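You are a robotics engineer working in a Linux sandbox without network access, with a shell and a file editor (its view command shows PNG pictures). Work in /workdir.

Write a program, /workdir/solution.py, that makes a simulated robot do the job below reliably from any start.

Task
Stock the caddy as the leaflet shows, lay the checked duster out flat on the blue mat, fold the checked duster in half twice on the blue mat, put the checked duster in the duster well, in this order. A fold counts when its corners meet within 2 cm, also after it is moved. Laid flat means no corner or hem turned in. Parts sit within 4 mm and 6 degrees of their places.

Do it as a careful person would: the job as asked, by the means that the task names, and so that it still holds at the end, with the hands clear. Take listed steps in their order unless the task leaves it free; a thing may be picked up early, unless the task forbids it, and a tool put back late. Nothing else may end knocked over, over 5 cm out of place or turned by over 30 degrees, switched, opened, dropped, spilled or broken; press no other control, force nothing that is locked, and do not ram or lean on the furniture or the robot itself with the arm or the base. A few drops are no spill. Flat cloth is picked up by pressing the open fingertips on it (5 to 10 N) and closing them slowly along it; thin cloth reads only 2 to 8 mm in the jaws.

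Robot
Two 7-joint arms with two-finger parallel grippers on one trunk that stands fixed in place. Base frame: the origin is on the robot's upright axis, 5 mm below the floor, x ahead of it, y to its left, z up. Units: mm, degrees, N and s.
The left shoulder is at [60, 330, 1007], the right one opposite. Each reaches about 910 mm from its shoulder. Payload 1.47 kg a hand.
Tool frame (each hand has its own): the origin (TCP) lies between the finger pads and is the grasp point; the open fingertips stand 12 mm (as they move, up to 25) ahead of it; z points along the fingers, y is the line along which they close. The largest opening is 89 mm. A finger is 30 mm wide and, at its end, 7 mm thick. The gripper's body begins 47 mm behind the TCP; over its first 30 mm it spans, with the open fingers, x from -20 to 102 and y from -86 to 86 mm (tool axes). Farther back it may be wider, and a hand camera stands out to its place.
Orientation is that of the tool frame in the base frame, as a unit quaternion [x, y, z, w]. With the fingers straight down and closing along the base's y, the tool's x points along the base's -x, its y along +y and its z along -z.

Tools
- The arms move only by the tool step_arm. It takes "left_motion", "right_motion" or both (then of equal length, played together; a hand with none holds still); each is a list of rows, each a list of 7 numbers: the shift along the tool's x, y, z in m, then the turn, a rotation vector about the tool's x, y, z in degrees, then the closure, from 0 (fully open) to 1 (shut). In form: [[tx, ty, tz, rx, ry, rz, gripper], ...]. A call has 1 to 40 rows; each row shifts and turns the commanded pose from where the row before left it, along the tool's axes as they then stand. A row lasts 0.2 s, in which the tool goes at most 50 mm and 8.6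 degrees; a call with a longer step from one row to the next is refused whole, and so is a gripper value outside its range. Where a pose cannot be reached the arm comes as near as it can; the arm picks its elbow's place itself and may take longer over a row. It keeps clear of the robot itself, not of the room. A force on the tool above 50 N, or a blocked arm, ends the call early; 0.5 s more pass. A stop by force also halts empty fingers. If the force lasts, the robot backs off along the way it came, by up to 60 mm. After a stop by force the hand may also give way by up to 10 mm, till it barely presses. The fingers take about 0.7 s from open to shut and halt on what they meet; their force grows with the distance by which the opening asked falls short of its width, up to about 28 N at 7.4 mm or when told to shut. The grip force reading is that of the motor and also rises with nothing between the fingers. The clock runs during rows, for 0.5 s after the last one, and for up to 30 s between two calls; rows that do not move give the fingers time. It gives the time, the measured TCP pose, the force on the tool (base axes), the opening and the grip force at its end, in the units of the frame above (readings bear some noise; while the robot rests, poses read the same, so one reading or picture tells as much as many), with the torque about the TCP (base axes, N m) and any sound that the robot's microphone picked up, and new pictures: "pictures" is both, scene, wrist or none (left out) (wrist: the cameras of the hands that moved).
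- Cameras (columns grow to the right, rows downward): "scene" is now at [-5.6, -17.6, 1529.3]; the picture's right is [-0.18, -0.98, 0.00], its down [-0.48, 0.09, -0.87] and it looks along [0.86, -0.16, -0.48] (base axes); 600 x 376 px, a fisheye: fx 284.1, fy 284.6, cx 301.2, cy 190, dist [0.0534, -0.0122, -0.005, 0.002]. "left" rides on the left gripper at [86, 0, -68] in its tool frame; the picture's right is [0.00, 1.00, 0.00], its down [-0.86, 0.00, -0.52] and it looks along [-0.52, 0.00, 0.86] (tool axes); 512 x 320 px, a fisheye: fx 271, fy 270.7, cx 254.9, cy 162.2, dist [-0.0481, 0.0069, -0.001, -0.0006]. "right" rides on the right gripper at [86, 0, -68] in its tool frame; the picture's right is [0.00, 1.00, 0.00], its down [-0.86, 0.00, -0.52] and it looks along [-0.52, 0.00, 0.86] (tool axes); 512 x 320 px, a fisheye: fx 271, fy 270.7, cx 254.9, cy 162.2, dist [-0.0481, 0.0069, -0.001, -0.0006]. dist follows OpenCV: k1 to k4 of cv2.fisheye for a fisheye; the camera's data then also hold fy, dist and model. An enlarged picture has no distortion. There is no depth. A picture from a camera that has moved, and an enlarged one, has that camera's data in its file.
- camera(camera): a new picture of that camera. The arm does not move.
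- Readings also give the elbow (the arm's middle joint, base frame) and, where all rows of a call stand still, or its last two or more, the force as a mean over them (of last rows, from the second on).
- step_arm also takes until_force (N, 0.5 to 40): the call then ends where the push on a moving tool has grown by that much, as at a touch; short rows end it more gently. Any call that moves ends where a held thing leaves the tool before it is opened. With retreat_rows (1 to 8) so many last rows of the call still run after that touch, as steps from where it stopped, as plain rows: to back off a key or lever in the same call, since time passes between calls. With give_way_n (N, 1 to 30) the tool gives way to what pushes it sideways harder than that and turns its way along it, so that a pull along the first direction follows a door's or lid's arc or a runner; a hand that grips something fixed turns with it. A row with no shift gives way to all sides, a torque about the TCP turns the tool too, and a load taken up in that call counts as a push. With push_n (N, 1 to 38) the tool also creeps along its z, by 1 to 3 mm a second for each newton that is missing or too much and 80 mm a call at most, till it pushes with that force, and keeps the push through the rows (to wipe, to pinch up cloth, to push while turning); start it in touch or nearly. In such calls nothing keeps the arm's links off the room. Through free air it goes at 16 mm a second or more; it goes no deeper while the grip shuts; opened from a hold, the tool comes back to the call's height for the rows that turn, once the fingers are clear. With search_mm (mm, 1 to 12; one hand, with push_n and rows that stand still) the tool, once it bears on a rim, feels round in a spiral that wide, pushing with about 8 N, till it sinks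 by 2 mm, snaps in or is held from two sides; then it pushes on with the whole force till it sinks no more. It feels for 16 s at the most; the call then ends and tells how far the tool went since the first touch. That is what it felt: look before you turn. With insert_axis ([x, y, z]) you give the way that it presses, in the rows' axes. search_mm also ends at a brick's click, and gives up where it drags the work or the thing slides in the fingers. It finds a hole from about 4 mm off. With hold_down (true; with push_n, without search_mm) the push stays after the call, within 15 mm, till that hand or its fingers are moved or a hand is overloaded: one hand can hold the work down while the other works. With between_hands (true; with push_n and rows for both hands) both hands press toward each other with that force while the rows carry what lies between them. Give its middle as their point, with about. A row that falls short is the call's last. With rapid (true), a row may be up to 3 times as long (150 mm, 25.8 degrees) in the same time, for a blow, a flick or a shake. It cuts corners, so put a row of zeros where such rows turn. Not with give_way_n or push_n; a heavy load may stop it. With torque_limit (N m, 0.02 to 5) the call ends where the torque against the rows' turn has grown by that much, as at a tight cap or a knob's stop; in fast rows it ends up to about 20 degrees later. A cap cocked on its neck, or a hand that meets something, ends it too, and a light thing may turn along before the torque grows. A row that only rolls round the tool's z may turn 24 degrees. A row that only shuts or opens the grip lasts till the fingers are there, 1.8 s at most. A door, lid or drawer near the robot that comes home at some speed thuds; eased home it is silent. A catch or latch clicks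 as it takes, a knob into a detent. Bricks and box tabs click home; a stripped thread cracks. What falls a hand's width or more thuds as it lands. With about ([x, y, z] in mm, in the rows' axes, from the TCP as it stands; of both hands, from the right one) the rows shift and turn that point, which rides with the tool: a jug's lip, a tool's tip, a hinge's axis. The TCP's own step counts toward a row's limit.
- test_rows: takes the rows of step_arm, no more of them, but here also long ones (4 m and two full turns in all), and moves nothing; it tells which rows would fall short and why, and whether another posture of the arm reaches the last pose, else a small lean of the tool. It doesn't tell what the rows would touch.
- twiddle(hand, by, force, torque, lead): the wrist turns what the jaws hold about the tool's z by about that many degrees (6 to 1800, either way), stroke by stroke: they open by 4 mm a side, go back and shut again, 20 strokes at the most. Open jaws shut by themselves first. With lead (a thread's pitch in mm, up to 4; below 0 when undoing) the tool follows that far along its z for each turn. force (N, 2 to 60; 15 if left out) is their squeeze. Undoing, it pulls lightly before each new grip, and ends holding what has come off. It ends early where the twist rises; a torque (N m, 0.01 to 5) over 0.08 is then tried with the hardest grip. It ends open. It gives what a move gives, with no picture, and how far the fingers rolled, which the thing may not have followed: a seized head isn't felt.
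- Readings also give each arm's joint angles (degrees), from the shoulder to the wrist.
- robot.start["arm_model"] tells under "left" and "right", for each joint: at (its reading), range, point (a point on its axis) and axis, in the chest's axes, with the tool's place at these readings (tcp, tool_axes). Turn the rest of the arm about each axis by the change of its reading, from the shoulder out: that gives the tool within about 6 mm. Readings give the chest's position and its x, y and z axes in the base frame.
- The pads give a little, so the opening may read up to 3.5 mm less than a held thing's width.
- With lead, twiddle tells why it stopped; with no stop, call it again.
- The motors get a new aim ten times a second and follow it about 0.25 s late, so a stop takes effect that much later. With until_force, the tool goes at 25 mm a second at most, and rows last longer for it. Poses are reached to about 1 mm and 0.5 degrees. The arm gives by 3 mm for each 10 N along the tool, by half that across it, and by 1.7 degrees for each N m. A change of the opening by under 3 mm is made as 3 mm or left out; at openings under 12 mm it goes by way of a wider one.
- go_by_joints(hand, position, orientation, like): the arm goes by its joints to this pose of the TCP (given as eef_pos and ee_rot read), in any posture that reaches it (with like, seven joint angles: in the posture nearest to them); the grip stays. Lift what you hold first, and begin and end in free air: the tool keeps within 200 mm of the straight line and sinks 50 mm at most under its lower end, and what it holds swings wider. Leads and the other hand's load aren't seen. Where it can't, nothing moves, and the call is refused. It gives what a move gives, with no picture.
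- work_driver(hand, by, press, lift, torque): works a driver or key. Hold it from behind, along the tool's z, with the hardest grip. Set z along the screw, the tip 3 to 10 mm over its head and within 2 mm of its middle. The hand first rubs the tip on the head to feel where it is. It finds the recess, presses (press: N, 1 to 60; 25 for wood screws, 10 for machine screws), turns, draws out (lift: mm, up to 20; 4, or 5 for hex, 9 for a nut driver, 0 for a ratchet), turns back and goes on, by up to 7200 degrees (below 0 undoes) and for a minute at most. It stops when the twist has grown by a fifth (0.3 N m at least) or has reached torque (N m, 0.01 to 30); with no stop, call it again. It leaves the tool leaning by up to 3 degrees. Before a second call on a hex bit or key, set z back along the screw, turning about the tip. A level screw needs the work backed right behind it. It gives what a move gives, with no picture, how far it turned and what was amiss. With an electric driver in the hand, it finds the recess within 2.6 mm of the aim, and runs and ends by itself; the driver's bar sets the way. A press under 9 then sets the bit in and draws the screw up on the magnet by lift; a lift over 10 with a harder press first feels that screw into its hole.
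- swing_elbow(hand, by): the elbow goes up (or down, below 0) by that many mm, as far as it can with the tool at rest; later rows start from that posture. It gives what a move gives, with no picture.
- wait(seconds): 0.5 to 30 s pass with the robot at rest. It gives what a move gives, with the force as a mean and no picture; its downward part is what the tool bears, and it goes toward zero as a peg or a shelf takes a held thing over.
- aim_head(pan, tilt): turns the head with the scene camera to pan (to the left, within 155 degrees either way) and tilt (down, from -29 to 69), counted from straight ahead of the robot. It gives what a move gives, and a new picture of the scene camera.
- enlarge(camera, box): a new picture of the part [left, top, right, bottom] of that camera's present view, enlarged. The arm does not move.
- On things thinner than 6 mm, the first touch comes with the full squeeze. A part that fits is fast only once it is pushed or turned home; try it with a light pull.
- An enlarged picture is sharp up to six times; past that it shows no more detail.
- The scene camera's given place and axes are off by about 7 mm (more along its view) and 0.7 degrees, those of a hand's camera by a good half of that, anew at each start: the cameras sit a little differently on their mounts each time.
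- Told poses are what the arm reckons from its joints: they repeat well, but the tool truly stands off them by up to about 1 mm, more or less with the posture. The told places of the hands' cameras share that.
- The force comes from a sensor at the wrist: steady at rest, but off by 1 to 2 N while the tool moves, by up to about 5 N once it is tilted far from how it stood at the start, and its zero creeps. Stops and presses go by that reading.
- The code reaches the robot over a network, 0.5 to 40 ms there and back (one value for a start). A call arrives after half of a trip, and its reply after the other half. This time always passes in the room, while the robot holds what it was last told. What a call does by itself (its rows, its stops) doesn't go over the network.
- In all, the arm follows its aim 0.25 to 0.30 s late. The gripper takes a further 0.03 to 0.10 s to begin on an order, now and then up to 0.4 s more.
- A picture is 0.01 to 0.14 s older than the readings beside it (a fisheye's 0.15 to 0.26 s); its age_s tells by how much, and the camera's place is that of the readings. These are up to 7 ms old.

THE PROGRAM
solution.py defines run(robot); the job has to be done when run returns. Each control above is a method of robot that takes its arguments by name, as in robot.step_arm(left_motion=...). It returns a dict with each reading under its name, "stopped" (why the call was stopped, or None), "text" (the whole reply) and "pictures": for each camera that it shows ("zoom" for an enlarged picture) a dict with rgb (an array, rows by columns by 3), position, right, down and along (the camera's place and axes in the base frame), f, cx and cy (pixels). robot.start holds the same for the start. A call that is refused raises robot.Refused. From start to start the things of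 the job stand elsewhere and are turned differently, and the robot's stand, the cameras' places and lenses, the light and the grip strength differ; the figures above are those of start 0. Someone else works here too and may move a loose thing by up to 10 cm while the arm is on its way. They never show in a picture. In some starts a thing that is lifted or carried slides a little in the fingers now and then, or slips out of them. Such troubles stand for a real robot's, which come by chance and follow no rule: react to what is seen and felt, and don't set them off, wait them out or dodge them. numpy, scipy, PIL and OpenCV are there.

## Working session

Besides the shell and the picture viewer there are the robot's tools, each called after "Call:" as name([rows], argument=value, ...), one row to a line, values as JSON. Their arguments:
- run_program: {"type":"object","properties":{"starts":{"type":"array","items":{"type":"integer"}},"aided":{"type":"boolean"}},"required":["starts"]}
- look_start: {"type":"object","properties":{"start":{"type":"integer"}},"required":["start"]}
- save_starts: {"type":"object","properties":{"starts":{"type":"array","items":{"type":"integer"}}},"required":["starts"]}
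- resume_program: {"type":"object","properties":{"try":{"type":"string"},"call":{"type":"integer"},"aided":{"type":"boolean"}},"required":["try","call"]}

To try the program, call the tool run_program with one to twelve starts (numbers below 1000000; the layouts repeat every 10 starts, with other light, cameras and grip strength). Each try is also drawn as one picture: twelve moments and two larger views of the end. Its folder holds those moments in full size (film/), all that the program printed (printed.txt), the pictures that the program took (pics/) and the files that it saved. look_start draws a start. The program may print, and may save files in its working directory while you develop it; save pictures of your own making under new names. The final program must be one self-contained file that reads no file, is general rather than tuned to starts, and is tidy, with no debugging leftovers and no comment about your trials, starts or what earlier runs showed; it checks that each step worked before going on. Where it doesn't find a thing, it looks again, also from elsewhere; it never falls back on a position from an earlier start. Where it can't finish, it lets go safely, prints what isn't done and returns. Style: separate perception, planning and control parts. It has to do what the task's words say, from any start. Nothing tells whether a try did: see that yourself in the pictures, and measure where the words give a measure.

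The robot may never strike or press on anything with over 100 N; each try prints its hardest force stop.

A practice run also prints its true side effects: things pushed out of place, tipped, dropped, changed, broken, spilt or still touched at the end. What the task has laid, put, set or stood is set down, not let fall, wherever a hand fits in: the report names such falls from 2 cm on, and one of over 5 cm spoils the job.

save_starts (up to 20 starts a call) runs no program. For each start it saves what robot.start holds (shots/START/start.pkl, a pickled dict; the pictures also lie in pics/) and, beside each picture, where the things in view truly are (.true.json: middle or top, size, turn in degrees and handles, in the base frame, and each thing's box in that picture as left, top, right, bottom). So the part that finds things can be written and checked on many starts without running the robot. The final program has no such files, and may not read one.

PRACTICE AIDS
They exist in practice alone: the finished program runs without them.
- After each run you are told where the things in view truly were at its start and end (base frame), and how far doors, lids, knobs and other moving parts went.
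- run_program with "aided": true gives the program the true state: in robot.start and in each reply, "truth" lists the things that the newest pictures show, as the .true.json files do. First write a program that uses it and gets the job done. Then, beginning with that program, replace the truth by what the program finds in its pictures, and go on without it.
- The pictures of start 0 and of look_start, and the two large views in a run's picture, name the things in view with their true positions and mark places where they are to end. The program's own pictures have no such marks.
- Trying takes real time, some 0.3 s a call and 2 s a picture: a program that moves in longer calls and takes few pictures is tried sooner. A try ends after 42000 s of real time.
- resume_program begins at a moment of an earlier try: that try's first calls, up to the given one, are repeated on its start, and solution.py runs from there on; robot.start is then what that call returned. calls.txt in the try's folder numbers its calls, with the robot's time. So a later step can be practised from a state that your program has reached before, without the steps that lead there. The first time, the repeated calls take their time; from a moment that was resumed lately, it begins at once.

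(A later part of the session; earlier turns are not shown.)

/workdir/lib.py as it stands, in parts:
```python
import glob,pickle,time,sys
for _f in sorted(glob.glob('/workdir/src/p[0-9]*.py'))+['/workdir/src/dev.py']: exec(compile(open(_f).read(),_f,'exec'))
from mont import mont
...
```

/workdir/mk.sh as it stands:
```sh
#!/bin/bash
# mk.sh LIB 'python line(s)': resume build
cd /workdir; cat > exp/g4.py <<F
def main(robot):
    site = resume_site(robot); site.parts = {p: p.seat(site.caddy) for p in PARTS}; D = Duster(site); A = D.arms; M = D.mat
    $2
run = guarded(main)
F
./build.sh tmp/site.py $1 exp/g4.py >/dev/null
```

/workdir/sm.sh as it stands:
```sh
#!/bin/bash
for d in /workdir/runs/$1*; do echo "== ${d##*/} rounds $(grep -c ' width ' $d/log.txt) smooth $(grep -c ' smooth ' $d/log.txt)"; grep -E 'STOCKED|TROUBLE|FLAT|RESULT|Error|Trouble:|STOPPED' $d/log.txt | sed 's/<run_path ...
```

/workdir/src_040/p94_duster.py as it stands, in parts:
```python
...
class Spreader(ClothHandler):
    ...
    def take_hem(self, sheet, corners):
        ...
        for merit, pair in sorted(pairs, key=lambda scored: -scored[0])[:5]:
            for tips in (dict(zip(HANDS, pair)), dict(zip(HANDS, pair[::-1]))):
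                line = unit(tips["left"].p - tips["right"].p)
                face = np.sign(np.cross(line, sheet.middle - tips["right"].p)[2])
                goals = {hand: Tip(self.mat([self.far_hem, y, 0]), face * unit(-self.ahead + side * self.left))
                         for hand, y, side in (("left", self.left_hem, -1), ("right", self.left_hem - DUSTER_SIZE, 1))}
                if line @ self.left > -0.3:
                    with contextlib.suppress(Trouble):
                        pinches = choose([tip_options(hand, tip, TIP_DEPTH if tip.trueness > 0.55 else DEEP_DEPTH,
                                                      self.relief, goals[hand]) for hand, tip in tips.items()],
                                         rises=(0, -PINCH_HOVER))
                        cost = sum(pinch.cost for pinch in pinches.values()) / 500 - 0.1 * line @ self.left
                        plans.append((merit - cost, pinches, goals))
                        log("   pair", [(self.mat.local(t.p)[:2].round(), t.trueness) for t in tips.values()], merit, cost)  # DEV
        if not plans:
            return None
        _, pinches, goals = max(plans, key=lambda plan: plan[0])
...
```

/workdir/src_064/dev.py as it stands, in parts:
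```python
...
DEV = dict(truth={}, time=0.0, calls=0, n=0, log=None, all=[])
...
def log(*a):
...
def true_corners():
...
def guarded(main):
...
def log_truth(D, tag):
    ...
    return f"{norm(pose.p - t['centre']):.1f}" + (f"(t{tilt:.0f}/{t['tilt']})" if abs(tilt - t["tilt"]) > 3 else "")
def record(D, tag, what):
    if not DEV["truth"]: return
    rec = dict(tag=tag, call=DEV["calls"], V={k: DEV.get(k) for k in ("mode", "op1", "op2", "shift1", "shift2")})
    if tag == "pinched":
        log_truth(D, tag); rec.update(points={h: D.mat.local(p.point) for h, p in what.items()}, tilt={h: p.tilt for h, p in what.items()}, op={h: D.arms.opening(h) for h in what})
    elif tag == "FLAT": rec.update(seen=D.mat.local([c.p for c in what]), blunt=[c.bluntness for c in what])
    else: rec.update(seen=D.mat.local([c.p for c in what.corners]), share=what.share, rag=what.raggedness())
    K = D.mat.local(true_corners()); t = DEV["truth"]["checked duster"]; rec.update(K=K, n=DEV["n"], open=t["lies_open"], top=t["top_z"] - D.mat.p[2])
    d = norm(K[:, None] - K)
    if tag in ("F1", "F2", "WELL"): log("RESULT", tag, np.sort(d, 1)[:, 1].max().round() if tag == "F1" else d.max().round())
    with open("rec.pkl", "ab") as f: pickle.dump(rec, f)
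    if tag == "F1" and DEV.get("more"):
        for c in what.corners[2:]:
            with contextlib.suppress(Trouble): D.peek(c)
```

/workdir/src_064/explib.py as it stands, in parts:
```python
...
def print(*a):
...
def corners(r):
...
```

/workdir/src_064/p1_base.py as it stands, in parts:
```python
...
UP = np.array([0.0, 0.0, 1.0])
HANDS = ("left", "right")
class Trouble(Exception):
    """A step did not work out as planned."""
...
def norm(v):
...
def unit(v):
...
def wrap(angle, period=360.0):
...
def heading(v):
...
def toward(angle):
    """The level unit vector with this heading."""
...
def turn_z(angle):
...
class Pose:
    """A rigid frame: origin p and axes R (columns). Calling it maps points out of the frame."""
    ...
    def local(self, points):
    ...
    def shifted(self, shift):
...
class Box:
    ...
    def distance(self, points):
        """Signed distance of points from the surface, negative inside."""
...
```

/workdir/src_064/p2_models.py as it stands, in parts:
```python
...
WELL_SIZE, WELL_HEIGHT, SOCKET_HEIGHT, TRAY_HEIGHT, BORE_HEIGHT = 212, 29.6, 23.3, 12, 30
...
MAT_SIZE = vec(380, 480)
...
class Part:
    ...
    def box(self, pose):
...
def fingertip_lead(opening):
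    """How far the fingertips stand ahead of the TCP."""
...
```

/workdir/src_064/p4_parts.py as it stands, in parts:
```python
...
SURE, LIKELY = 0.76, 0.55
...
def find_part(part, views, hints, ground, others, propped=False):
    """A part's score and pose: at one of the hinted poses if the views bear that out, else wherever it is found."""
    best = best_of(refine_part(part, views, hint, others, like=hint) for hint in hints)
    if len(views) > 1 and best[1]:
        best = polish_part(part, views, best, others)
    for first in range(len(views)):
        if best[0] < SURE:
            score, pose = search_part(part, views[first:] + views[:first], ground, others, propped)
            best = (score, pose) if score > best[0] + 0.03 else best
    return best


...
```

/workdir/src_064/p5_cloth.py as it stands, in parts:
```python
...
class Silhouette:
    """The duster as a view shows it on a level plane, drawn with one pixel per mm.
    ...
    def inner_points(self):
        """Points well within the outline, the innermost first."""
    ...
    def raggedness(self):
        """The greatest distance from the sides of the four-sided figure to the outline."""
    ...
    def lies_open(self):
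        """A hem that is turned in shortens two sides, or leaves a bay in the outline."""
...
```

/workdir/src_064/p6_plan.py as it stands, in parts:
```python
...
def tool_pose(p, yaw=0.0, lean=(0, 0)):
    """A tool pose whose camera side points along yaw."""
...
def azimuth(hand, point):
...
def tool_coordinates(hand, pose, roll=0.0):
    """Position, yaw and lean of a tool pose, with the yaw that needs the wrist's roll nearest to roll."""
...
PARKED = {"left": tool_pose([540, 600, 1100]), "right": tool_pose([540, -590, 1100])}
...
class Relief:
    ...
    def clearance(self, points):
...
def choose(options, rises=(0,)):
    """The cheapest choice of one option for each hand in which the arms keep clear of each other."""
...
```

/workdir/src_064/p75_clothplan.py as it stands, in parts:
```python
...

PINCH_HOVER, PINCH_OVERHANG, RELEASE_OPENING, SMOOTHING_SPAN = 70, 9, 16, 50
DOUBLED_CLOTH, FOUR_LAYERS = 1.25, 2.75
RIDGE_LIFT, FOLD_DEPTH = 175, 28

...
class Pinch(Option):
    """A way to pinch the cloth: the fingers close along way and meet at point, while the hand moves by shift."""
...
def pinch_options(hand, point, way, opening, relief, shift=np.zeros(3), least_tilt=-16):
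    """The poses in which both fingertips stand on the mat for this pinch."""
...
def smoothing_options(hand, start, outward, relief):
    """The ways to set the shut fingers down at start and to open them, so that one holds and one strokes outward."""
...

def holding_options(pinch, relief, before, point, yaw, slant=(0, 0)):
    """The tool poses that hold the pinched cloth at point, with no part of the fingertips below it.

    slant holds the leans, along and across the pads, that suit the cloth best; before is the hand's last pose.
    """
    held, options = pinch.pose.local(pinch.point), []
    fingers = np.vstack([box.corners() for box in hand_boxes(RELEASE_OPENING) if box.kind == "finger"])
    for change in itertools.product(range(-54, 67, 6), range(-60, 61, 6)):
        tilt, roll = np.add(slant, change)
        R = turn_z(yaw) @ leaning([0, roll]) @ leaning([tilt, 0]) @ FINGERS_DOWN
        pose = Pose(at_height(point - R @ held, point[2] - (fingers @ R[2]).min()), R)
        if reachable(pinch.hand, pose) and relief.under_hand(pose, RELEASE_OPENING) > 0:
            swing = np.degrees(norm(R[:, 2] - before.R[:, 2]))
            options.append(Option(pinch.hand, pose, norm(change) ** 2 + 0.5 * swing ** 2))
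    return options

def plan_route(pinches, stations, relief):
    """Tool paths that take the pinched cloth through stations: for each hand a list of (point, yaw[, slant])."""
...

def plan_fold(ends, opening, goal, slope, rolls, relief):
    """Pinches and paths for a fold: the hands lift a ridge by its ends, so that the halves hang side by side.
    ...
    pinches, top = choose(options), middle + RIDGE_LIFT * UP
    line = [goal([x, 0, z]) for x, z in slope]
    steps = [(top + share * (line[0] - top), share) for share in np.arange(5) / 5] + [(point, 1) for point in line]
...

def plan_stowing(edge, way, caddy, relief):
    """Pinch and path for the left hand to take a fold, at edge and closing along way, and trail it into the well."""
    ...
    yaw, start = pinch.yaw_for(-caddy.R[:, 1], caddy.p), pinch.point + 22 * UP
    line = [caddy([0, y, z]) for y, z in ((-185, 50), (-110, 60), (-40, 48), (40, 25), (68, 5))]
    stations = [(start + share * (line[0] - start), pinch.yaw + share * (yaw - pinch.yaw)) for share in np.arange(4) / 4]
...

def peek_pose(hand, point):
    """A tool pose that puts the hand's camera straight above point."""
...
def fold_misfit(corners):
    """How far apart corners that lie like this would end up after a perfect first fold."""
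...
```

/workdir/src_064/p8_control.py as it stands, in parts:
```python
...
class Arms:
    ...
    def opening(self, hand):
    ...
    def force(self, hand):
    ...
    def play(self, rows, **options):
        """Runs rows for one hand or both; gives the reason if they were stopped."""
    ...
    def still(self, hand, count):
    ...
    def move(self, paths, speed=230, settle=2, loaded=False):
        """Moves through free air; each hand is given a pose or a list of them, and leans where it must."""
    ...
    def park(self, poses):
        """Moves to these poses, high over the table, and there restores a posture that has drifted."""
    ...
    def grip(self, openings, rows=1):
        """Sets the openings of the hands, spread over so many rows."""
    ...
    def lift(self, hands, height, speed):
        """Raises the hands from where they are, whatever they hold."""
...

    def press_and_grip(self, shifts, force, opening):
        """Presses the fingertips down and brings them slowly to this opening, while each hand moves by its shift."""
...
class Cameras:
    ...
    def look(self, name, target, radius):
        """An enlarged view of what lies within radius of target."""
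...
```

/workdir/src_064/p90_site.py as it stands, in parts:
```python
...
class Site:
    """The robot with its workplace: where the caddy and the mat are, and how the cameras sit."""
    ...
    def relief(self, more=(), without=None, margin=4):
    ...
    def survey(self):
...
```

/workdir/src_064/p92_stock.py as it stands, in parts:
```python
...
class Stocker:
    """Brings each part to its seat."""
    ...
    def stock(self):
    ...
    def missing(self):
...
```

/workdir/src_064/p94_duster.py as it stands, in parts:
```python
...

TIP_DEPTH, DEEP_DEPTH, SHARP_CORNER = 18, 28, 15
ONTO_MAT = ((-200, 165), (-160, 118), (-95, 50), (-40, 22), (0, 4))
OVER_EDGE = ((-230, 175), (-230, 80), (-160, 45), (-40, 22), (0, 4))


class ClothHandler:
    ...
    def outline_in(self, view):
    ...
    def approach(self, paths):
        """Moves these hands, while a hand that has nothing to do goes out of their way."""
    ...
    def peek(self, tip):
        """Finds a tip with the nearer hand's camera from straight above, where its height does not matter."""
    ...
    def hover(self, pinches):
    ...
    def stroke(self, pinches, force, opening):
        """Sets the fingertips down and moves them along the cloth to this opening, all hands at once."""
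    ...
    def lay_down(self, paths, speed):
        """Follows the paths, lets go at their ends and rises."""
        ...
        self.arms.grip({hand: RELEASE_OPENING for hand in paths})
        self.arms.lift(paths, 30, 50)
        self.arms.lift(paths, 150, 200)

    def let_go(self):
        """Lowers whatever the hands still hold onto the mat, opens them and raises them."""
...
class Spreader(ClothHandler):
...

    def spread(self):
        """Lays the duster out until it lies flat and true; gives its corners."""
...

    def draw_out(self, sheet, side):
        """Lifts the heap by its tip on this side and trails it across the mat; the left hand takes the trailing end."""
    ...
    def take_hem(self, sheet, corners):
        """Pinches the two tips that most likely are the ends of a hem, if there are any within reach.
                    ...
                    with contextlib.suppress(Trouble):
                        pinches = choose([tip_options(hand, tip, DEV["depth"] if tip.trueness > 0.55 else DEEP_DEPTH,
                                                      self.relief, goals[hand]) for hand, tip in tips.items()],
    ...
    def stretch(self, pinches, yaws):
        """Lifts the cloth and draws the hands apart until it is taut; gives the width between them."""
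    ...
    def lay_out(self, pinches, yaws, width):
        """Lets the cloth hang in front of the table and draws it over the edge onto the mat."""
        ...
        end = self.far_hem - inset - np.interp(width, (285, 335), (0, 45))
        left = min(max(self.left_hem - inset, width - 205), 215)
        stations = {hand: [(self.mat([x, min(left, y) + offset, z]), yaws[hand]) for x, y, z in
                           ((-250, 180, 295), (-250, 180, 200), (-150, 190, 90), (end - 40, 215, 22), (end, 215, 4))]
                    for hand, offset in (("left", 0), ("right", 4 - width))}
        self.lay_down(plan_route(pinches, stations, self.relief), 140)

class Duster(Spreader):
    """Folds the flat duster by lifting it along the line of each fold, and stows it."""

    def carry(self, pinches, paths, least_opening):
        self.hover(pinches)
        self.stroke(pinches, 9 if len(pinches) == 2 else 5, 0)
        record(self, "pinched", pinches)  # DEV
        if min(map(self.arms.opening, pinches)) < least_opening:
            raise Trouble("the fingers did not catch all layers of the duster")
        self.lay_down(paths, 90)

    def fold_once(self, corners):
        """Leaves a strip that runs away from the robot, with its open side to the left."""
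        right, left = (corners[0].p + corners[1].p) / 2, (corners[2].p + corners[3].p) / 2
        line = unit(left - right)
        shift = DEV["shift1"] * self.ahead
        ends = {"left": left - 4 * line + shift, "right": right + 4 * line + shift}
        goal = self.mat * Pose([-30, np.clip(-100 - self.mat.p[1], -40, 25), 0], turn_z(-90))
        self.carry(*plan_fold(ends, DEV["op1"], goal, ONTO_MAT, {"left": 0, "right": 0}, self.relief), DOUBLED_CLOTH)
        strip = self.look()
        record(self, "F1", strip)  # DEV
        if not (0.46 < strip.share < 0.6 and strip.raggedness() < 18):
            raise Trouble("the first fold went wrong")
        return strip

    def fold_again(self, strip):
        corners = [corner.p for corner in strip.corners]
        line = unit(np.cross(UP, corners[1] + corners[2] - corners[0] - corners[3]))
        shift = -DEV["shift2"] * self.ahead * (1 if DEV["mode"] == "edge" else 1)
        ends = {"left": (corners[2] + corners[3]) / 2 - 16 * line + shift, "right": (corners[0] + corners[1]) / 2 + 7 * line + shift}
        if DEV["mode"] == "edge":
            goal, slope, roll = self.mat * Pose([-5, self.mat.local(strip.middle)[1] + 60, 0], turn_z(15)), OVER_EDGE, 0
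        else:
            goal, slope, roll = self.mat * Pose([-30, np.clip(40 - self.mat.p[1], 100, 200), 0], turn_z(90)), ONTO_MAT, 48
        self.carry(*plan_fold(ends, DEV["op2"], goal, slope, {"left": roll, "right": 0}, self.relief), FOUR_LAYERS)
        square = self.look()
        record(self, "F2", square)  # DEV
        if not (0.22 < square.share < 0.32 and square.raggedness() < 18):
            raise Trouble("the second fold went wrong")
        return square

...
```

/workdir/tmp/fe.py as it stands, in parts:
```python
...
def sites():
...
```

View /workdir/tmp/a.png

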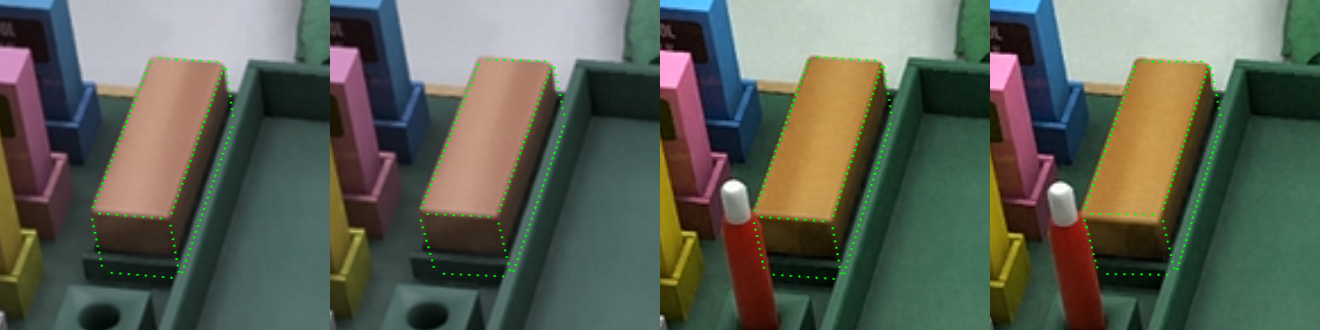

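```bash
cd /workdir && python3 - <<'E'
s=open('src/p4_parts.py').read()
s=s.replace('''            best = (score, pose) if score > best[0] + 0.03 else best
''','''            alike = pose and best[1] and part.box(best[1]).distance(part.box(pose).corners()).max() < 6.5
            best = (score, pose) if score > best[0] + (0.2 if alike and best[0] > LIKELY else 0.03) else best
''')
open('src/p4_parts.py','w').write(s)

s=open('src/p75_clothplan.py').read()
a=s.index('def plan_fold('); b=s.index('def plan_stowing')
s=s[:a]+'''def ridge_pinches(ends, relief, spin, upright=None):
    """Pinches for both ends of a ridge that is going to be turned by spin; one hand may have to stand upright."""
    way = unit(np.cross(ends["left"] - ends["right"], UP))
    options = [pinch_options(hand, point, way, RIDGE_OPENING, relief, least_tilt=-24) for hand, point in ends.items()]
    for pinch in itertools.chain(*options):
        roll = pinch.yaw + spin - azimuth(pinch.hand, (ends["left"] + ends["right"]) / 2)
        pinch.cost += pinch.tilt ** 2 / (1 if pinch.hand == upright else 20) + 10 * max(abs(roll) - 125, 0)
    return choose(options)


def plan_fold(pinches, goal, leans, relief):
    """Paths for a fold: the hands lift a ridge by its ends, so that the halves hang side by side.

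    They turn it anticlockwise as needed and trail it along the x of goal, where the ridge comes to lie. They sink so
    gently that the mat combs the hems back, and the fingers lean to the rear, or else the upper half would jut out.
    """
    middle = (pinches["left"].point + pinches["right"].point) / 2
    spin, top = 45 + wrap(goal.yaw - heading(pinches["left"].way) - 45, 180), middle + RIDGE_LIFT * UP
    line = [goal([x, 0, z]) for x, z in FOLDING_SLOPE]
    steps = [(top + share * (line[0] - top), share) for share in np.arange(5) / 5] + [(point, 1) for point in line]
    stations = {}
    for hand, pinch in pinches.items():
        roll = -leans[hand] * toward(pinch.yaw + spin + 90) @ goal.R[:, 0]
        stations[hand] = [(point + turn_z(share * spin) @ (pinch.point - middle), pinch.yaw + share * spin,
                           (pinch.tilt, share * roll)) for point, share in steps]
    return plan_route(pinches, stations, relief)


'''+s[b:]
s=s.replace('RIDGE_LIFT, FOLD_DEPTH = 175, 28','''RIDGE_OPENING, RIDGE_LIFT, FOLD_DEPTH = 44, 170, 28
FOLDING_SLOPE = ((-250, 160), (-240, 140), (-150, 108), (-85, 60), (-38, 24), (0, 4))''')
open('src/p75_clothplan.py','w').write(s)
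E
cat > tmp/fe6.py <<'E'
from fe import *
def d(paths,idx): return [[tool_coordinates(h,p[i])[3:].round().astype(int).tolist() for i in idx] for h,p in paths.items()]
def t(name,fn,idx):
    try: P,R=fn(); print('  ',name,[(round(p.yaw),round(p.tilt)) for p in P.values()],str(d(R,idx)).replace(' ',''))
    except Trouble: print('  ',name,'X',traceback.format_exc().count('plan_route'))
def pf(e,spin,up,goal,leans,rel):
    P=ridge_pinches(e,rel,spin,up); return P,plan_fold(P,goal,leans,rel)
for s,caddy,mat,foot,rel in sites():
    far=min(115,foot-40); left=float(np.clip(100-mat.p[1],100,215)); y=np.clip(40-mat.p[1],60,172); print(s,mat.p.round(),foot,round(y))
    t('F1',lambda:pf({"left":mat([far-142,left-4,0]),"right":mat([far-142,left-281,0])},90,None,mat*Pose([-35,y-12,0],turn_z(90)),{"left":40,"right":40},rel),[2,6,10])
    e={"left":mat([-35,y-10,0]),"right":mat([-35,y-146+18,0])}
    t('F2',lambda:pf(e,0,"right",mat*Pose([-150,y-70,0],turn_z(180)),{"left":50,"right":50},rel),[6,10])
    t('St',lambda:plan_stowing(mat([-175,y-72,0]),mat.R[:,0],caddy,rel),[0,8])
E
cd tmp; python3 fe6.py
```

```text
50 [ 723. -257.  745.] 141.0 172
   F1 [(-89, 8), (-89, 0)] [[[-52,1,-17],[5,10,-51],[-1,-4,-46]],[[-52,4,-12],[6,19,-27],[7,31,-19]]]
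   F2 [(91, -24), (-89, 0)] [[[81,42,-26],[88,20,-18]],[[-89,38,1],[-88,14,6]]]
   St [(91, 0)] [[[91,0,0],[1,0,0]]]
51 [ 673. -255.  729.] 157.0 172
   F1 [(-95, 0), (-95, 0)] [[[-59,-5,-10],[-5,-4,-46],[-5,-4,-40]],[[-59,-5,-10],[-4,4,-28],[0,23,-23]]]
   F2 [(85, -24), (-95, 0)] [[[76,33,-29],[83,19,-14]],[[-95,38,-3],[-94,9,11]]]
   St [(85, 0)] [[[85,0,0],[-6,0,0]]]
52 [ 699. -234.  744.] 168.0 172
   F1 [(-88, 0), (-88, 0)] [[[-52,-4,-11],[2,2,-52],[0,-5,-40]],[[-52,2,1],[5,13,-27],[5,25,-14]]]
   F2 [(92, -24), (-88, 0)] [[[85,43,-18],[90,20,-12]],[[-86,38,8],[-87,13,13]]]
   St [(92, 0)] [[[92,0,0],[2,0,0]]]
53 [ 691. -229.  743.] 190.0 172
   F1 [(-88, 0), (-88, 0)] [[[-52,-8,-6],[2,2,-52],[0,-5,-40]],[[-52,1,-7],[5,13,-27],[6,25,-20]]]
   F2 [(92, -24), (-88, 0)] [[[83,36,-25],[90,20,-12]],[[-88,38,1],[-87,13,13]]]
   St [(92, 0)] [[[92,0,0],[2,0,0]]]
54 [ 704. -168.  750.] 190.0 172
   F1 [(-90, 0), (-90, 0)] [[[-54,-13,-9],[3,7,-46],[0,0,-40]],[[-54,2,1],[5,19,-27],[5,36,-14]]]
   F2 [(90, -24), (-90, 0)] [[[80,34,-32],[88,7,-30]],[[-92,44,-6],[-93,26,-12]]]
   St [(90, 0)] [[[90,0,0],[0,0,0]]]
55 [ 698. -125.  739.] 178.0 165
   F1 [(-86, 0), (-86, 0)] [[[-50,-12,-10],[1,-3,-52],[2,-3,-40]],[[-49,5,-12],[9,21,-26],[10,37,-11]]]
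   F2 [(94, -24), (-86, 0)] [[[88,38,-17],[93,9,-23]],[[-84,37,9],[-86,14,1]]]
   St [(94, 0)] [[[94,0,0],[4,0,0]]]
56 [ 711. -302.  732.] 190.0 172
   F1 [(-88, 16), (-88, 0)] [[[-50,-2,-22],[7,13,-51],[3,5,-34]],[[-52,4,-12],[4,13,-21],[4,19,-15]]]
   F2 [(-88, 44), (-88, 0)] [[[-104,31,-46],[-89,3,-38]],[[-88,38,1],[-87,14,7]]]
   St [(91, -8)] [[[91,0,-8],[1,-8,0]]]
57 [ 718. -101.  733.] 179.0 141
   F1 [(-85, 0), (-85, 0)] [[[-49,-12,-10],[5,4,-46],[2,-3,-52]],[[-50,9,-8],[9,26,-19],[11,43,-9]]]
   F2 [(95, -24), (-85, 0)] [[[88,38,-16],[94,20,-4]],[[-83,37,10],[-83,12,19]]]
   St [(95, 0)] [[[95,0,0],[4,0,0]]]
58 [ 684. -297.  743.] 190.0 172
   F1 [(-90, 8), (-90, 0)] [[[-53,0,-17],[1,2,-52],[0,2,-34]],[[-54,0,-7],[1,6,-28],[3,18,-21]]]
   F2 [(90, -24), (-90, 0)] [[[80,41,-27],[88,32,-7]],[[-90,38,0],[-88,14,18]]]
   St [(90, 0)] [[[90,0,0],[0,0,0]]]
59 [714. -63. 735.] 190.0 103
   F1 [(-86, 0), (-86, 0)] [[[-50,-12,-10],[4,3,-46],[1,-3,-52]],[[-50,9,-8],[9,26,-19],[10,43,-10]]]
   F2 [(94, -24), (-86, 0)] [[[86,37,-23],[92,9,-23]],[[-86,38,3],[-86,20,1]]]
   St [(94, 0)] [[[94,0,0],[5,0,0]]]
```

```bash
cd /workdir && grep -v '^    ' runs/056_start54/log.txt | grep -v ' off ' | cut -c1-150 | tail -n 32; tail -1 runs/056_start54/calls.txt
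```

```text
c36 t487 tips [[ 94.8 186.6  11. ] [113.3 -52.1  11.8]]
c38 t494 width 250.87 [ 0.4  1.7 -0.1] [1.70 1.70]
c39 t494    taut 11 [[-83,181,51],[-78,-91,67],[-72,-79,310],[-70,184,302]] open 0.12 top 324
c39 t494 tips [[-71.9 173.7 311.2] [-71.  -77.1 309.4]]
c43 t501    down 14 [[-168,216,3],[-165,-62,3],[106,-43,10],[110,197,-2]] open 0.94 top 21
c48 t510 LOOK 15 share 1.03 [291 280 297 296] rag 6 | [[-168,216,3],[-165,-62,3],[109,-56,9],[116,202,-2]] open 0.96 top 9
c50 t514 blunt 18.20
c54 t522 laid 18 [[-168,216,3],[-165,-62,3],[109,-56,9],[116,202,-2]] open 0.96 top 9
c58 t531    pressed 19 [[-168,216,3],[-165,-62,3],[113,-59,-2],[116,202,-2]] open 0.96 top 9
c58 t531 tips 16.00 [118.6 -47.2   3.2]
c61 t536    released 20 [[-168,216,3],[-165,-62,3],[112,-59,3],[116,202,-2]] open 0.96 top 9
c64 t542    pressed 21 [[-168,216,3],[-165,-62,3],[115,-61,-2],[116,202,-2]] open 0.96 top 9
c64 t542 tips 16.00 [123.5 -50.6   3.1]
c67 t547    released 22 [[-168,216,3],[-165,-62,3],[112,-61,3],[116,202,-2]] open 0.96 top 9
c70 t554    pressed 23 [[-168,216,3],[-165,-62,3],[115,-61,2],[116,202,-2]] open 0.96 top 9
c70 t554 tips 16.00 [111.6 -39.9   3.1]
c73 t559    released 24 [[-168,216,3],[-165,-62,3],[112,-62,3],[116,202,-2]] open 0.96 top 9
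c75 t562 blunt 10.53
c79 t569 pressed 27 [[-168,216,3],[-165,-62,3],[113,-63,3],[116,202,-2]] open 0.96 top 9
c82 t575 blunt 4.78
c86 t584 laid 30 [[-169,215,3],[-162,-61,3],[115,-63,2],[113,217,-2]] open 0.95 top 7
c90 t591    pressed 31 [[-169,215,3],[-162,-61,3],[115,-63,2],[111,217,-2]] open 0.95 top 8
c90 t591 tips 28.00 [121.8 208.2   4.4]
c93 t596    released 32 [[-169,215,3],[-162,-61,3],[115,-63,2],[111,218,-2]] open 0.95 top 7
c96 t602    pressed 33 [[-169,215,3],[-162,-61,3],[115,-63,2],[114,217,-2]] open 0.95 top 7
c96 t602 tips 28.00 [121.7 208.7   3.9]
c99 t608    released 34 [[-169,215,3],[-162,-61,3],[115,-63,2],[112,218,-2]] open 0.95 top 7
c102 t614    pressed 35 [[-169,215,3],[-162,-61,3],[115,-63,2],[118,217,-2]] open 0.95 top 5
c102 t614 tips 24.00 [110.4 197.1   3.5]
c105 t619    released 36 [[-169,215,3],[-162,-61,3],[115,-63,2],[115,218,-2]] open 0.95 top 5
c107 t621 blunt 2.24
c111 t630 pressed 39 [[-175,213,3],[-153,-59,3],[124,-48,2],[109,235,-2]] open 0.97 top 5
312 631.2 s step_arm
```

```bash
cd /workdir && for d in runs/054*; do echo == $d; grep -B2 -E 'TROUBLE <' $d/log.txt | grep -v -E 'STOCK|rubber|^--|caddy' | sed 's/<run_path>.Trouble: //; s/|.*open/ open/' | cut -c1-120 | awk '{k=$3 $4 $5 $6; print}' | head -12; done; grep -h -E 'TROUBLE|STOPPED' runs/054*/log.txt | cut -d' ' -f3- | cut -c1-75 | sort | uniq -c | sort -rn
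```

```text
== runs/054_start60
c525 t1095 width 270.32 [0.3 2.1 0.6] [1.30 1.50]
c526 t1101    STOPPED: stopped in row 26 (left hand): the held thing left the tool; the commanded pose is now the measur
c526 t1101 TROUBLE a move was stopped in row 26 (left hand): the held thing left the tool; the commanded pose is now the
== runs/054_start61
== runs/054_start62
== runs/054_start63
c322 t688 gather 88 [[right [-95.9  72.3] [96.  0.  0.] 37 8.40]] [[-1.8 -0.9  7.1]]
c326 t700 LOOK 89 share 0.20 [142  97 189 168] rag 23  open 0.17 top 98
c326 t700 TROUBLE the hands cannot get there
c338 t720 gather 91 [[right [-71.2 -56.8] [-46.   0.   0.] 37 2.80]] [[-0.9 -0.7  7.6]]
c342 t730 LOOK 92 share 0.15 [229  98 229  98] rag 48  open 0.15 top 97
c342 t730 TROUBLE the hands cannot get there
== runs/054_start64
== runs/054_start65
c314 t637 gather 74 [[right [ 96.1 -60.9] [50. 13. 15.] 33 1.60]] [[ 0.9 -2.   6.9]]
c315 t643    STOPPED: stopped in row 23 (right hand): the held thing left the tool; the commanded pose is now the measur
c315 t643 TROUBLE a move was stopped in row 23 (right hand): the held thing left the tool; the commanded pose is now the
c320 t654 LOOK 75 share 0.25 [128 184 186 131] rag 26  open 0.26 top 38
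c320 t654 TROUBLE the hands cannot get there
c323 t656 LOOK 76 share 0.25 [128 184 186 130] rag 26  open 0.26 top 38
c323 t656 TROUBLE the hands cannot get there
== runs/054_start66
c346 t704 gather 84 [[right [-98.1 175.4] [60.  0.  0.] 37 2.60]] [[-1.5 -0.2  7.6]]
c350 t713 LOOK 85 share 0.35 [187 250 219  66] rag 14  open 0.31 top 100
c350 t713 TROUBLE the hands cannot get there
c394 t800 gather 93 [[right [83.6  2.3] [62. 13. 25.] 37 3.50]] [[ 2.6 -1.3  6.6]]
c396 t810 width 177.38 [ 1.2  0.7 -0.6] [0.60 3.20]
c396 t810 TROUBLE the duster slipped out of the fingers
c482 t999 gather 109 [[right [-140.1  -43.4] [-39.   0.   0.] 33 1.60]] [[-0.3 -1.9  7.7]]
c483 t1004    STOPPED: stopped in row 20 (right hand): the held thing left the tool; the commanded pose is now the measu
c483 t1004 TROUBLE a move was stopped in row 20 (right hand): the held thing left the tool; the commanded pose is now th
== runs/054_start67
c358 t727 gather 92 [[right [ 14.5 -78.1] [151.   0.   0.] 28 1.70]] [[-1.2 -1.2  7.5]]
c359 t731    STOPPED: stopped in row 15 (left hand): the held thing left the tool; the commanded pose is now the measure
c359 t731 TROUBLE a move was stopped in row 15 (left hand): the held thing left the tool; the commanded pose is now the 
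c432 t890 width 244.02 [ 0.   1.5 -0.4] [1.30 8.00]
c433 t897    STOPPED: stopped in row 27 (left hand): the held thing left the tool; the commanded pose is now the measure
c433 t897 TROUBLE a move was stopped in row 27 (left hand): the held thing left the tool; the commanded pose is now the 
c721 t1496 peek 170 [[[-203. -254.] 54] [[-203. -254.] 54] [[-203. -254.] 54] [[-203. -254.] 54]]
c721 t1496 misfit 0.00
c724 t1502 TROUBLE the duster has been moved
c728 t1509 LOOK 172 share 0.00 [0 0 0 0] rag 0  open 0.25 top 68
c731 t1514 TROUBLE the duster has been moved
c735 t1521 LOOK 174 share 0.00 [0 0 0 0] rag 0  open 0.25 top 68
== runs/054_start68
c514 t1230 gather 129 [[right [-69.3 120.7] [62.  0.  0.] 37 2.00]] [[-1.1  1.   7.3]]
c518 t1240 LOOK 130 share 0.39 [133 356 131 255] rag 30  open 0.39 top 91
c518 t1240 TROUBLE the hands cannot get there
c600 t1420 width 169.76 [ 1.8  6.4 -0.8] [2.40 2.40]
c601 t1426    off left [777.5 -99.4 776.6 -45.3  25.3 -25.6] 38.59 2.63 2.26 [25.40 78.60 17.40 39.30 -3.90 28.10 -19.90
c601 t1426 TROUBLE the left hand fell short of its aim
c862 t1957    pair [[[-151.  -48.] 1.00] [[118. -55.] 1.00]] -1.07 0.12
c863 t1962    off right [ 789.6 -102.5  932.   -31.5   23.9  -14.6] 31.87 2.31 7.71 [5.90 51.10 30.20 56.80 -49.20 67.10
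c863 t1962 TROUBLE the right hand fell short of its aim
== runs/054_start69
c118 t234 pick left 36.00 [7.9 0.  3.6] [25.6  0.7 12. ] [ 4.4 -0.  -0. ] [ 45.3 137.2  28. ]
c120 t246    at [0.8 0.6 8. ] 0.20 [-0.3  0.4  1.5]
c120 t246 TROUBLE something is in the fingers' way
c1053 t2206    STOPPED: stopped in row 15 (right hand): the force on the tool passed its limit at 56 N (the readings are
c1054 t2207 gather 243 [[right [-203. -254.] [-90.   0.   0.] 53 0.00]] [[ 0.  -0.1  0.2]]
c1057 t2211 TROUBLE the duster could not be pinched
c1091 t2280    STOPPED: stopped in row 15 (right hand): the held thing left the tool; the commanded pose is now the meas
c1092 t2281 gather 248 [[right [-203. -254.] [-90.   0.   0.] 53 0.00]] [[-0.7  0.2  0.2]]
c1095 t2285 TROUBLE the duster could not be pinched
c1122 t2340 gather 252 [[right [-203. -254.] [-90.   0.   0.] 46 0.00]] [[-1.1  0.4  6.1]]
c1130 t2355 gather 253 [[right [-203. -254.] [-90.   0.   0.] 53 0.00]] [[-1.   0.4  7. ]]
c1133 t2359 TROUBLE the duster could not be pinched
     15 TROUBLE! the fingers did not catch all layers of the duster
     14 TROUBLE <run_path>.Trouble: the board rubber cannot be gripped where it lie
      7 TROUBLE <run_path>.Trouble: the duster has been moved
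      6 TROUBLE! the duster does not lie flat
      6 TROUBLE <run_path>.Trouble: the hands cannot get there
      4 TROUBLE <run_path>.Trouble: the duster could not be pinched
      3    STOPPED: stopped in row 15 (right hand): the held thing left the tool; t
      2    STOPPED: stopped in row 2 (right hand): the held thing left the tool; th
      2    STOPPED: stopped in row 17 (right hand): the held thing left the tool; t
      1 TROUBLE <run_path>.Trouble: the right hand fell short of its aim
      1 TROUBLE <run_path>.Trouble: the left hand fell short of its aim
      1 TROUBLE <run_path>.Trouble: the duster slipped out of the fingers
      1 TROUBLE <run_path>.Trouble: something is in the fingers' way
      1 TROUBLE <run_path>.Trouble: a move was stopped in row 27 (left hand): the h
      1 TROUBLE <run_path>.Trouble: a move was stopped in row 26 (left hand): the h
      1 TROUBLE <run_path>.Trouble: a move was stopped in row 23 (right hand): the 
      1 TROUBLE <run_path>.Trouble: a move was stopped in row 20 (right hand): the 
      1 TROUBLE <run_path>.Trouble: a move was stopped in row 15 (left hand): the h
      1    STOPPED: stopped in row 8 (left hand): it sank and bears again, or is he
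      1    STOPPED: stopped in row 27 (left hand): the held thing left the tool; th
      1    STOPPED: stopped in row 26 (left hand): the held thing left the tool; th
      1    STOPPED: stopped in row 23 (right hand): the held thing left the tool; t
      1    STOPPED: stopped in row 20 (right hand): the held thing left the tool; t
      1    STOPPED: stopped in row 17 (left hand): the held thing left the tool; th
      1    STOPPED: stopped in row 16 (right hand): the held thing left the tool; t
      1    STOPPED: stopped in row 15 (right hand): the force on the tool passed it
      1    STOPPED: stopped in row 15 (left hand): the held thing left the tool; th
      1    STOPPED: stopped in row 13 (right hand): the held thing left the tool; t
      1    STOPPED: stopped in row 12 (right hand): the held thing left the tool; t
```

```bash
cd /workdir && python3 - <<'E'
s=open('src/p75_clothplan.py').read()
s=s.replace('FOLDING_SLOPE = ((-250, 160), (-240, 140), (-150, 108), (-85, 60), (-38, 24), (0, 4))',
'''FIRST_SLOPE = ((-240, 155), (-228, 128), (-140, 92), (-80, 52), (-36, 22), (0, 4))
SECOND_SLOPE = ((-170, 135), (-160, 108), (-105, 80), (-60, 45), (-25, 20), (0, 9))''')
s=s.replace('def plan_fold(pinches, goal, leans, relief):','def plan_fold(pinches, goal, slope, lean, relief):').replace('in FOLDING_SLOPE','in slope').replace('-leans[hand] *','-lean *')
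s=s.replace('def holding_options(pinch, relief, before, point, yaw, slant=(0, 0)):','def holding_options(pinch, relief, before, point, yaw, slant=(0, 0), weights=(1, 1)):')
s=s.replace('''that suit the cloth best; before is the hand's last pose.
''','''that suit the cloth best, and weights how much each matters.
    before is the hand's last pose.
''')
s=s.replace('norm(change) ** 2 + 0.5','norm(np.multiply(change, weights)) ** 2 + 0.5')
s=s.replace('(pinch.tilt, share * roll)) for','(pinch.tilt, share * roll), (6, 2)) for')
s=s.replace('least_tilt=-24','least_tilt=-32')
s=s.replace('''def holding_options(''','''def patting_options(hand, tip, relief):
    """The ways to press the shut fingertips on a tip, after they have pushed it outward."""
    return [Pinch(hand, p.pose, p.cost + skew ** 2 / 30, p.point, p.way, 0, -PATTING_RUN * tip.inward)
            for skew in range(-45, 46, 15)
            for p in pinch_options(hand, tip.p, turn_z(skew) @ tip.inward, 0, relief)]


def holding_options(''')
s=s.replace('SMOOTHING_SPAN = 70, 9, 16, 50','SMOOTHING_SPAN, PATTING_RUN = 70, 9, 16, 50, 28')
s=s.replace('line = [caddy([0, y, z]) for y, z in','line = [caddy([-8, y, z]) for y, z in')
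s=s.replace('''def peek_pose(''','''def probing_pose(hand, corner, depths):
    """The tool pose in which the shut fingertips reach just so far into a corner, along each of its two sides."""
    sides = [turn_z(angle) @ corner.inward for angle in (-45, 45)]
    rolls = [wrap(heading(side) - azimuth(hand, corner.p), 180) for side in sides]
    widths = (15, 7) if abs(rolls[0]) < abs(rolls[1]) else (7, 15)
    place = corner.p + np.subtract(depths, widths) @ sides + fingertip_lead(0) * UP
    return tool_pose(place, azimuth(hand, corner.p) + min(rolls, key=abs))


def peek_pose(''')
open('src/p75_clothplan.py','w').write(s)

s=open('src/p94_duster.py').read()
a=s.index('    def spread(self):'); b=s.index('    def draw_out(')
s=s[:a]+'''    def spread(self, loose_side=180):
        """Lays the duster out until it lies flat and true; gives its corners. A heap is first taken at loose_side."""
        for attempt in range(12):
            corners = None
            try:
                sheet = self.fetch()
                if sheet.lies_open():
                    sheet, corners = self.smooth_corners(sheet)
                    if corners and self.suits_folding(sheet, corners, attempt):
                        return sheet, corners
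                pinches, yaws = self.take_hem(sheet, corners) or self.draw_out(sheet, loose_side)
                self.lay_out(pinches, yaws, self.stretch(pinches, yaws))
            except Trouble:
                log("TROUBLE", traceback.format_exc().splitlines()[-1])  # DEV
                self.let_go()
            loose_side = 180 + 70 * np.sin(2 * attempt + 1)
        raise Trouble("the duster does not lie flat")

    def fetch(self):
        """Gives the duster on the mat, after bringing it back there if it lies in the well or on the way to it."""
        for _ in range(3):
            sheet = self.look()
            if sheet.share > 0.12 and self.mat.local(sheet.middle)[1] < 190:
                return sheet
            self.arms.park(PARKED)
            frame = self.site.caddy * Pose([-30, -110, 5])
            sheet = Silhouette(self.site.cameras.look("scene", frame.p, 300), frame, (190, 220), 0.72 * self.warmth)
            self.carry(*plan_fetching(sheet.inner_points(), self.relief), 0.5)
        raise Trouble("the duster does not come back onto the mat")

    def smooth_corners(self, sheet):
        """Measures the corners closely and smooths blunt ones; gives the sheet and, if all of them show, the corners."""
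        for tolerances in ((8, -np.inf, -np.inf, 8), (14,) * 4, (np.inf,) * 4):
            try:
                corners = [self.peek(corner) for corner in sheet.corners]
            except Trouble:
                return sheet, None
            log("peek", DEV["n"], [(self.mat.local(t.p)[:2].round(), round(t.bluntness)) for t in corners]); DEV["quad"] = sheet; record(self, "PEEK", corners)  # DEV
            blunt = [corner for corner, tolerance in zip(corners, tolerances) if corner.bluntness > tolerance]
            if not blunt:
                return sheet, corners
            for corner in blunt:
                how = DEV["how"] = DEV["rng"].choice(["pat", "both"]); DEV["at"] = corner.p; record(self, "before", None)  # DEV
                if how == "both": self.smooth(corner); corner = self.peek(corner); record(self, "smoothed", None)  # DEV
                self.pat(corner)
                log_truth(self, "patted"); record(self, "patted", None)  # DEV
            sheet = self.look()

    def smooth(self, corner):
        """Strokes a corner outward with opening fingers, if a hand can get there."""
        start = corner.p + 30 * corner.inward
        options = [option for hand in HANDS for option in smoothing_options(hand, start, -corner.inward, self.relief)]
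        if options:
            strokes = choose([options])
            self.hover(strokes)
            self.stroke(strokes, 5, SMOOTHING_SPAN)
            self.arms.lift(strokes, 150, 200)

    def pat(self, corner):
        """Pushes a tip that stands up outward and presses it down, if a hand can get there."""
        options = [option for hand in HANDS for option in patting_options(hand, corner, self.relief)]
        if options:
            (hand, pat), = choose([options]).items()
            self.hover({hand: pat})
            path = [pat.pose.shifted(rise * UP - back * pat.shift) for rise, back in ((35, 1), (9, 1), (8, 0))]
            self.arms.move({hand: path}, speed=60)
            self.arms.press(hand, 6)
            self.arms.lift([hand], 150, 200)

    def suits_folding(self, sheet, corners, leniency):
        places = self.mat.local([corner.p for corner in sheet.corners])
        log("misfit", fold_misfit(places), fold_misfit(np.array([c.p for c in corners])))  # DEV
        return (max(corner.bluntness for corner in corners) <= SHARP_CORNER and fold_misfit(places) < 10 + leniency
                and np.all(np.abs(places[:, :2]) < MAT_SIZE / 2 + 3) and abs(heading(places[2] - places[3])) < 15)

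'''+s[b:]
s=s.replace('TIP_DEPTH, DEEP_DEPTH, SHARP_CORNER = 18, 28, 15','TIP_DEPTH, DEEP_DEPTH, SHARP_CORNER = 19, 28, 19')
s=s.replace('''ONTO_MAT = ((-200, 165), (-160, 118), (-95, 50), (-40, 22), (0, 4))
OVER_EDGE = ((-230, 175), (-230, 80), (-160, 45), (-40, 22), (0, 4))
''','').replace('DEV["depth"] if','TIP_DEPTH if')
s=s.replace('''        left = min(max(self.left_hem - inset, width - 205), 215)
        stations = {hand: [(self.mat([x, min(left, y) + offset, z]), yaws[hand]) for x, y, z in
                           ((-250, 180, 295), (-250, 180, 200), (-150, 190, 90), (end - 40, 215, 22), (end, 215, 4))]
''','''        left = min(max(self.left_hem - inset, width - 205), 195)
        stations = {hand: [(self.mat([x, left + offset, z]), yaws[hand])
                           for x, z in ((-250, 295), (-250, 200), (-150, 90), (end - 40, 22), (end, 4))]
''')
s=s.replace('''    def let_go(self):''','''    def carry(self, pinches, paths, least_opening, force=5, twice=False):
        """Pinches the cloth and lays it down along the paths. Gathering it twice makes a deeper fold in the jaws."""
        arms = self.arms
        self.hover(pinches)
        self.stroke(pinches, force, 0)
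        if twice:
            record(self, "first", pinches)  # DEV
            arms.move({hand: pinch.pose.shifted(4 * UP) for hand, pinch in pinches.items()}, speed=50)
            arms.grip(dict.fromkeys(pinches, RELEASE_OPENING))
            arms.lift(pinches, 10, 50)
            self.stroke(pinches, force, 0)
        record(self, "pinched", pinches)  # DEV
        if min(map(arms.opening, pinches)) < least_opening:
            raise Trouble("the fingers did not catch the duster")
        self.lay_down(paths, 90)

    def let_go(self):''')
s=s.replace('''        self.arms.lift(paths, 30, 50)
        self.arms.lift(paths, 150, 200)''','''        self.arms.move({hand: self.arms.pose(hand) * Pose(-32 * UP) for hand in paths}, speed=50, settle=0)
        self.arms.lift(paths, 150, 200)''')
s=s[:s.index('class Duster(')]+'''class Duster(Spreader):
    """Folds the flat duster by lifting it along the line of each fold, and stows it."""

    def fold_once(self, corners):
        """Leaves a strip that runs away from the robot, with its open side to the right."""
        right, left = (corners[0].p + corners[1].p) / 2, (corners[2].p + corners[3].p) / 2
        line = unit(left - right)
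        pinches = ridge_pinches({"left": left - 4 * line + self.ahead, "right": right + 4 * line + self.ahead}, self.relief, 90)
        goal = self.mat * Pose([-38, np.clip(28 - self.mat.p[1], 48, 160), 0], turn_z(90))
        self.carry(pinches, plan_fold(pinches, goal, FIRST_SLOPE, 36, self.relief), DOUBLED_CLOTH, 9)
        strip = self.look()
        record(self, "F1", strip)  # DEV
        if not (0.46 < strip.share < 0.6 and strip.raggedness() < 18):
            raise Trouble("the first fold went wrong")
        return strip

    def fold_again(self, strip):
        """Leaves a square with the duster's corners at the far right."""
        corners = [corner.p for corner in strip.corners]
        line = unit(np.cross(UP, corners[1] + corners[2] - corners[0] - corners[3]))
        ends = {"left": (corners[2] + corners[3]) / 2 - 10 * line, "right": (corners[0] + corners[1]) / 2 + 18 * line}
        pinches = ridge_pinches(ends, self.relief, 0, upright="right")
        goal = self.mat * Pose([min(self.far_hem, 110) - 170, self.mat.local(sum(ends.values()) / 2)[1], 0], turn_z(180))
        self.carry(pinches, plan_fold(pinches, goal, SECOND_SLOPE, 54, self.relief), DOUBLED_CLOTH, 9, twice=True)
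        square = self.look()
        record(self, "F2", square)  # DEV
        if not (0.22 < square.share < 0.32 and square.raggedness() < 18):
            raise Trouble("the second fold went wrong")
        return square

    def view_from_above(self, hand, point):
        self.arms.closure[hand] = 0.0
        self.approach({hand: peek_pose(hand, point)})
        DEV["tag"] = "top"  # DEV
        return self.site.cameras.look(hand, point, 150)

    def height_at(self, hand, corner, depths):
        """How high the fingertips come to stand on the layers so far within a corner."""
        pose = probing_pose(hand, corner, depths)
        self.arms.move({hand: [self.arms.pose(hand).shifted(18 * UP), pose.shifted(24 * UP), pose.shifted(12 * UP)]}, speed=90, settle=1)
        return self.arms.press(hand, 5) - pose.p[2]

    def corners_meet(self, hand, corner):
        self.arms.closure[hand] = 1.0
        self.approach({hand: probing_pose(hand, corner, (0, 0)).shifted(60 * UP)})
        DEV["probes"] = [(d, self.height_at(hand, corner, d), self.arms.force(hand)[2]) for d in ((45, 45), (28, 28), (22, 22), (16, 16), (10, 10), (10, 22), (22, 10), (16, 28), (28, 16), (10, 34), (34, 10), (22, 34), (34, 22), (4, 28), (28, 4), (-12, -12))]  # DEV
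        self.arms.lift([hand], 150, 200)
        self.arms.closure[hand] = 0.0

    def stow(self, square):
        square = self.outline_in(self.view_from_above("right", square.middle))
        record(self, "TOP", square)  # DEV
        self.corners_meet("right", square.corners[1])
        square = self.outline_in(self.view_from_above("right", square.middle))
        record(self, "PROBED", square)  # DEV
        if DEV["rng"].random() > 0.5: return  # DEV
        first, second = square.corners[3].p, square.corners[0].p
        self.carry(*plan_stowing((first + second) / 2, unit(np.cross(UP, second - first)), self.site.caddy, self.relief), DOUBLED_CLOTH)
        square = Silhouette(self.view_from_above("left", self.site.caddy.p), self.site.caddy, (WELL_SIZE / 2,) * 2)
        record(self, "WELL", square)  # DEV
        self.corners_meet("left", square.corners[0])
        square = Silhouette(self.view_from_above("left", self.site.caddy.p), self.site.caddy, (WELL_SIZE / 2,) * 2)
        record(self, "WPROBED", square)  # DEV
'''
open('src/p94_duster.py','w').write(s)

s=open('src/p75_clothplan.py').read()
s=s.replace('''def probing_pose(''','''def plan_fetching(points, relief):
    """Pinch and path for the left hand to take the cloth at one of these points and to trail it onto the mat."""
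    for point in points:
        point = point - relief.clearance(point[None]) * UP
        options = [pinch for way in range(0, 180, 45) for pinch in pinch_options("left", point, toward(way), 40, relief)]
        if options:
            pinches = choose([options])
            line = [point + 360 * UP, *(relief.mat([-60, y, z]) for y, z in ((130, 370), (100, 200), (10, 20)))]
            return pinches, plan_route(pinches, {"left": [(p, pinches["left"].yaw) for p in line]}, relief)
    raise Trouble("the duster was not found")


def probing_pose(''')
open('src/p75_clothplan.py','w').write(s)

s=open('src/p8_control.py').read()
s=s.replace('''    def press_and_grip(''','''    def press(self, hand, force):
        """Lets a hand sink the last few mm until it presses with this force; gives its height there."""
        self.play({hand: self.still(hand, 9)}, push_n=force, insert_axis=(-self.pose(hand).R[2]).tolist())
        return self.pose(hand).p[2]

    def press_and_grip(''')
open('src/p8_control.py','w').write(s)

s=open('src/dev.py').read()
s=s[:s.index('def record(')]+'''def record(D, tag, what):
    if not DEV["truth"]: return
    rec = dict(tag=tag, call=DEV["calls"], V={k: DEV.get(k) for k in ("how", "v1", "v2")})
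    if tag in ("pinched", "first"):
        log_truth(D, tag); rec.update(points={h: D.mat.local(p.point) for h, p in what.items()}, tilt={h: p.tilt for h, p in what.items()}, op={h: D.arms.opening(h) for h in what})
    elif tag in ("FLAT", "PEEK"): rec.update(seen=D.mat.local([c.p for c in what]), blunt=[c.bluntness for c in what], quad=D.mat.local([c.p for c in DEV["quad"].corners]), qn=DEV["quad"].view.number)
    elif what is None: rec.update(at=D.mat.local(DEV["at"]))
    else: rec.update(seen=D.mat.local([c.p for c in what.corners]), share=what.share, rag=what.raggedness(), probes=DEV.get("probes"))
    K = D.mat.local(true_corners()); t = DEV["truth"]["checked duster"]; rec.update(K=K, n=DEV["n"], open=t["lies_open"], top=t["top_z"] - D.mat.p[2])
    d = norm(K[:, None] - K)
    if tag in ("F1", "F2", "WELL", "PROBED", "WPROBED"): log("RESULT", tag, np.sort(d, 1)[:, 1].max().round() if tag == "F1" else d.max().round())
    with open("rec.pkl", "ab") as f: pickle.dump(rec, f)
'''
open('src/dev.py','w').write(s)
E
cat > exp/f3.py <<'E'
def loops(site, span):
    D = Duster(site); t0 = DEV["time"]
    for loop in range(12):
        if DEV["time"] > t0 + span: break
        try:
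            sheet, c = D.spread(-45 if loop else 180); record(D, "FLAT", c); log("FLAT")
            D.stow(D.fold_again(D.fold_once(c)))
        except Trouble as e:
            log("TROUBLE!", e); D.let_go()
def main(robot):
    DEV["rng"] = np.random.default_rng(int(robot.start["pictures"]["scene"]["rgb"].sum()))
    site = DEV["site"] = Site(robot); site.survey(); S = Stocker(site); S.stock()
    log("STOCKED", [p.name for p in S.missing()]); loops(site, 1100)
run = guarded(main)
E
./mk.sh exp/f3.py 'DEV["rng"] = np.random.default_rng(2); loops(site, 1)'
```

```text
(no output)
```

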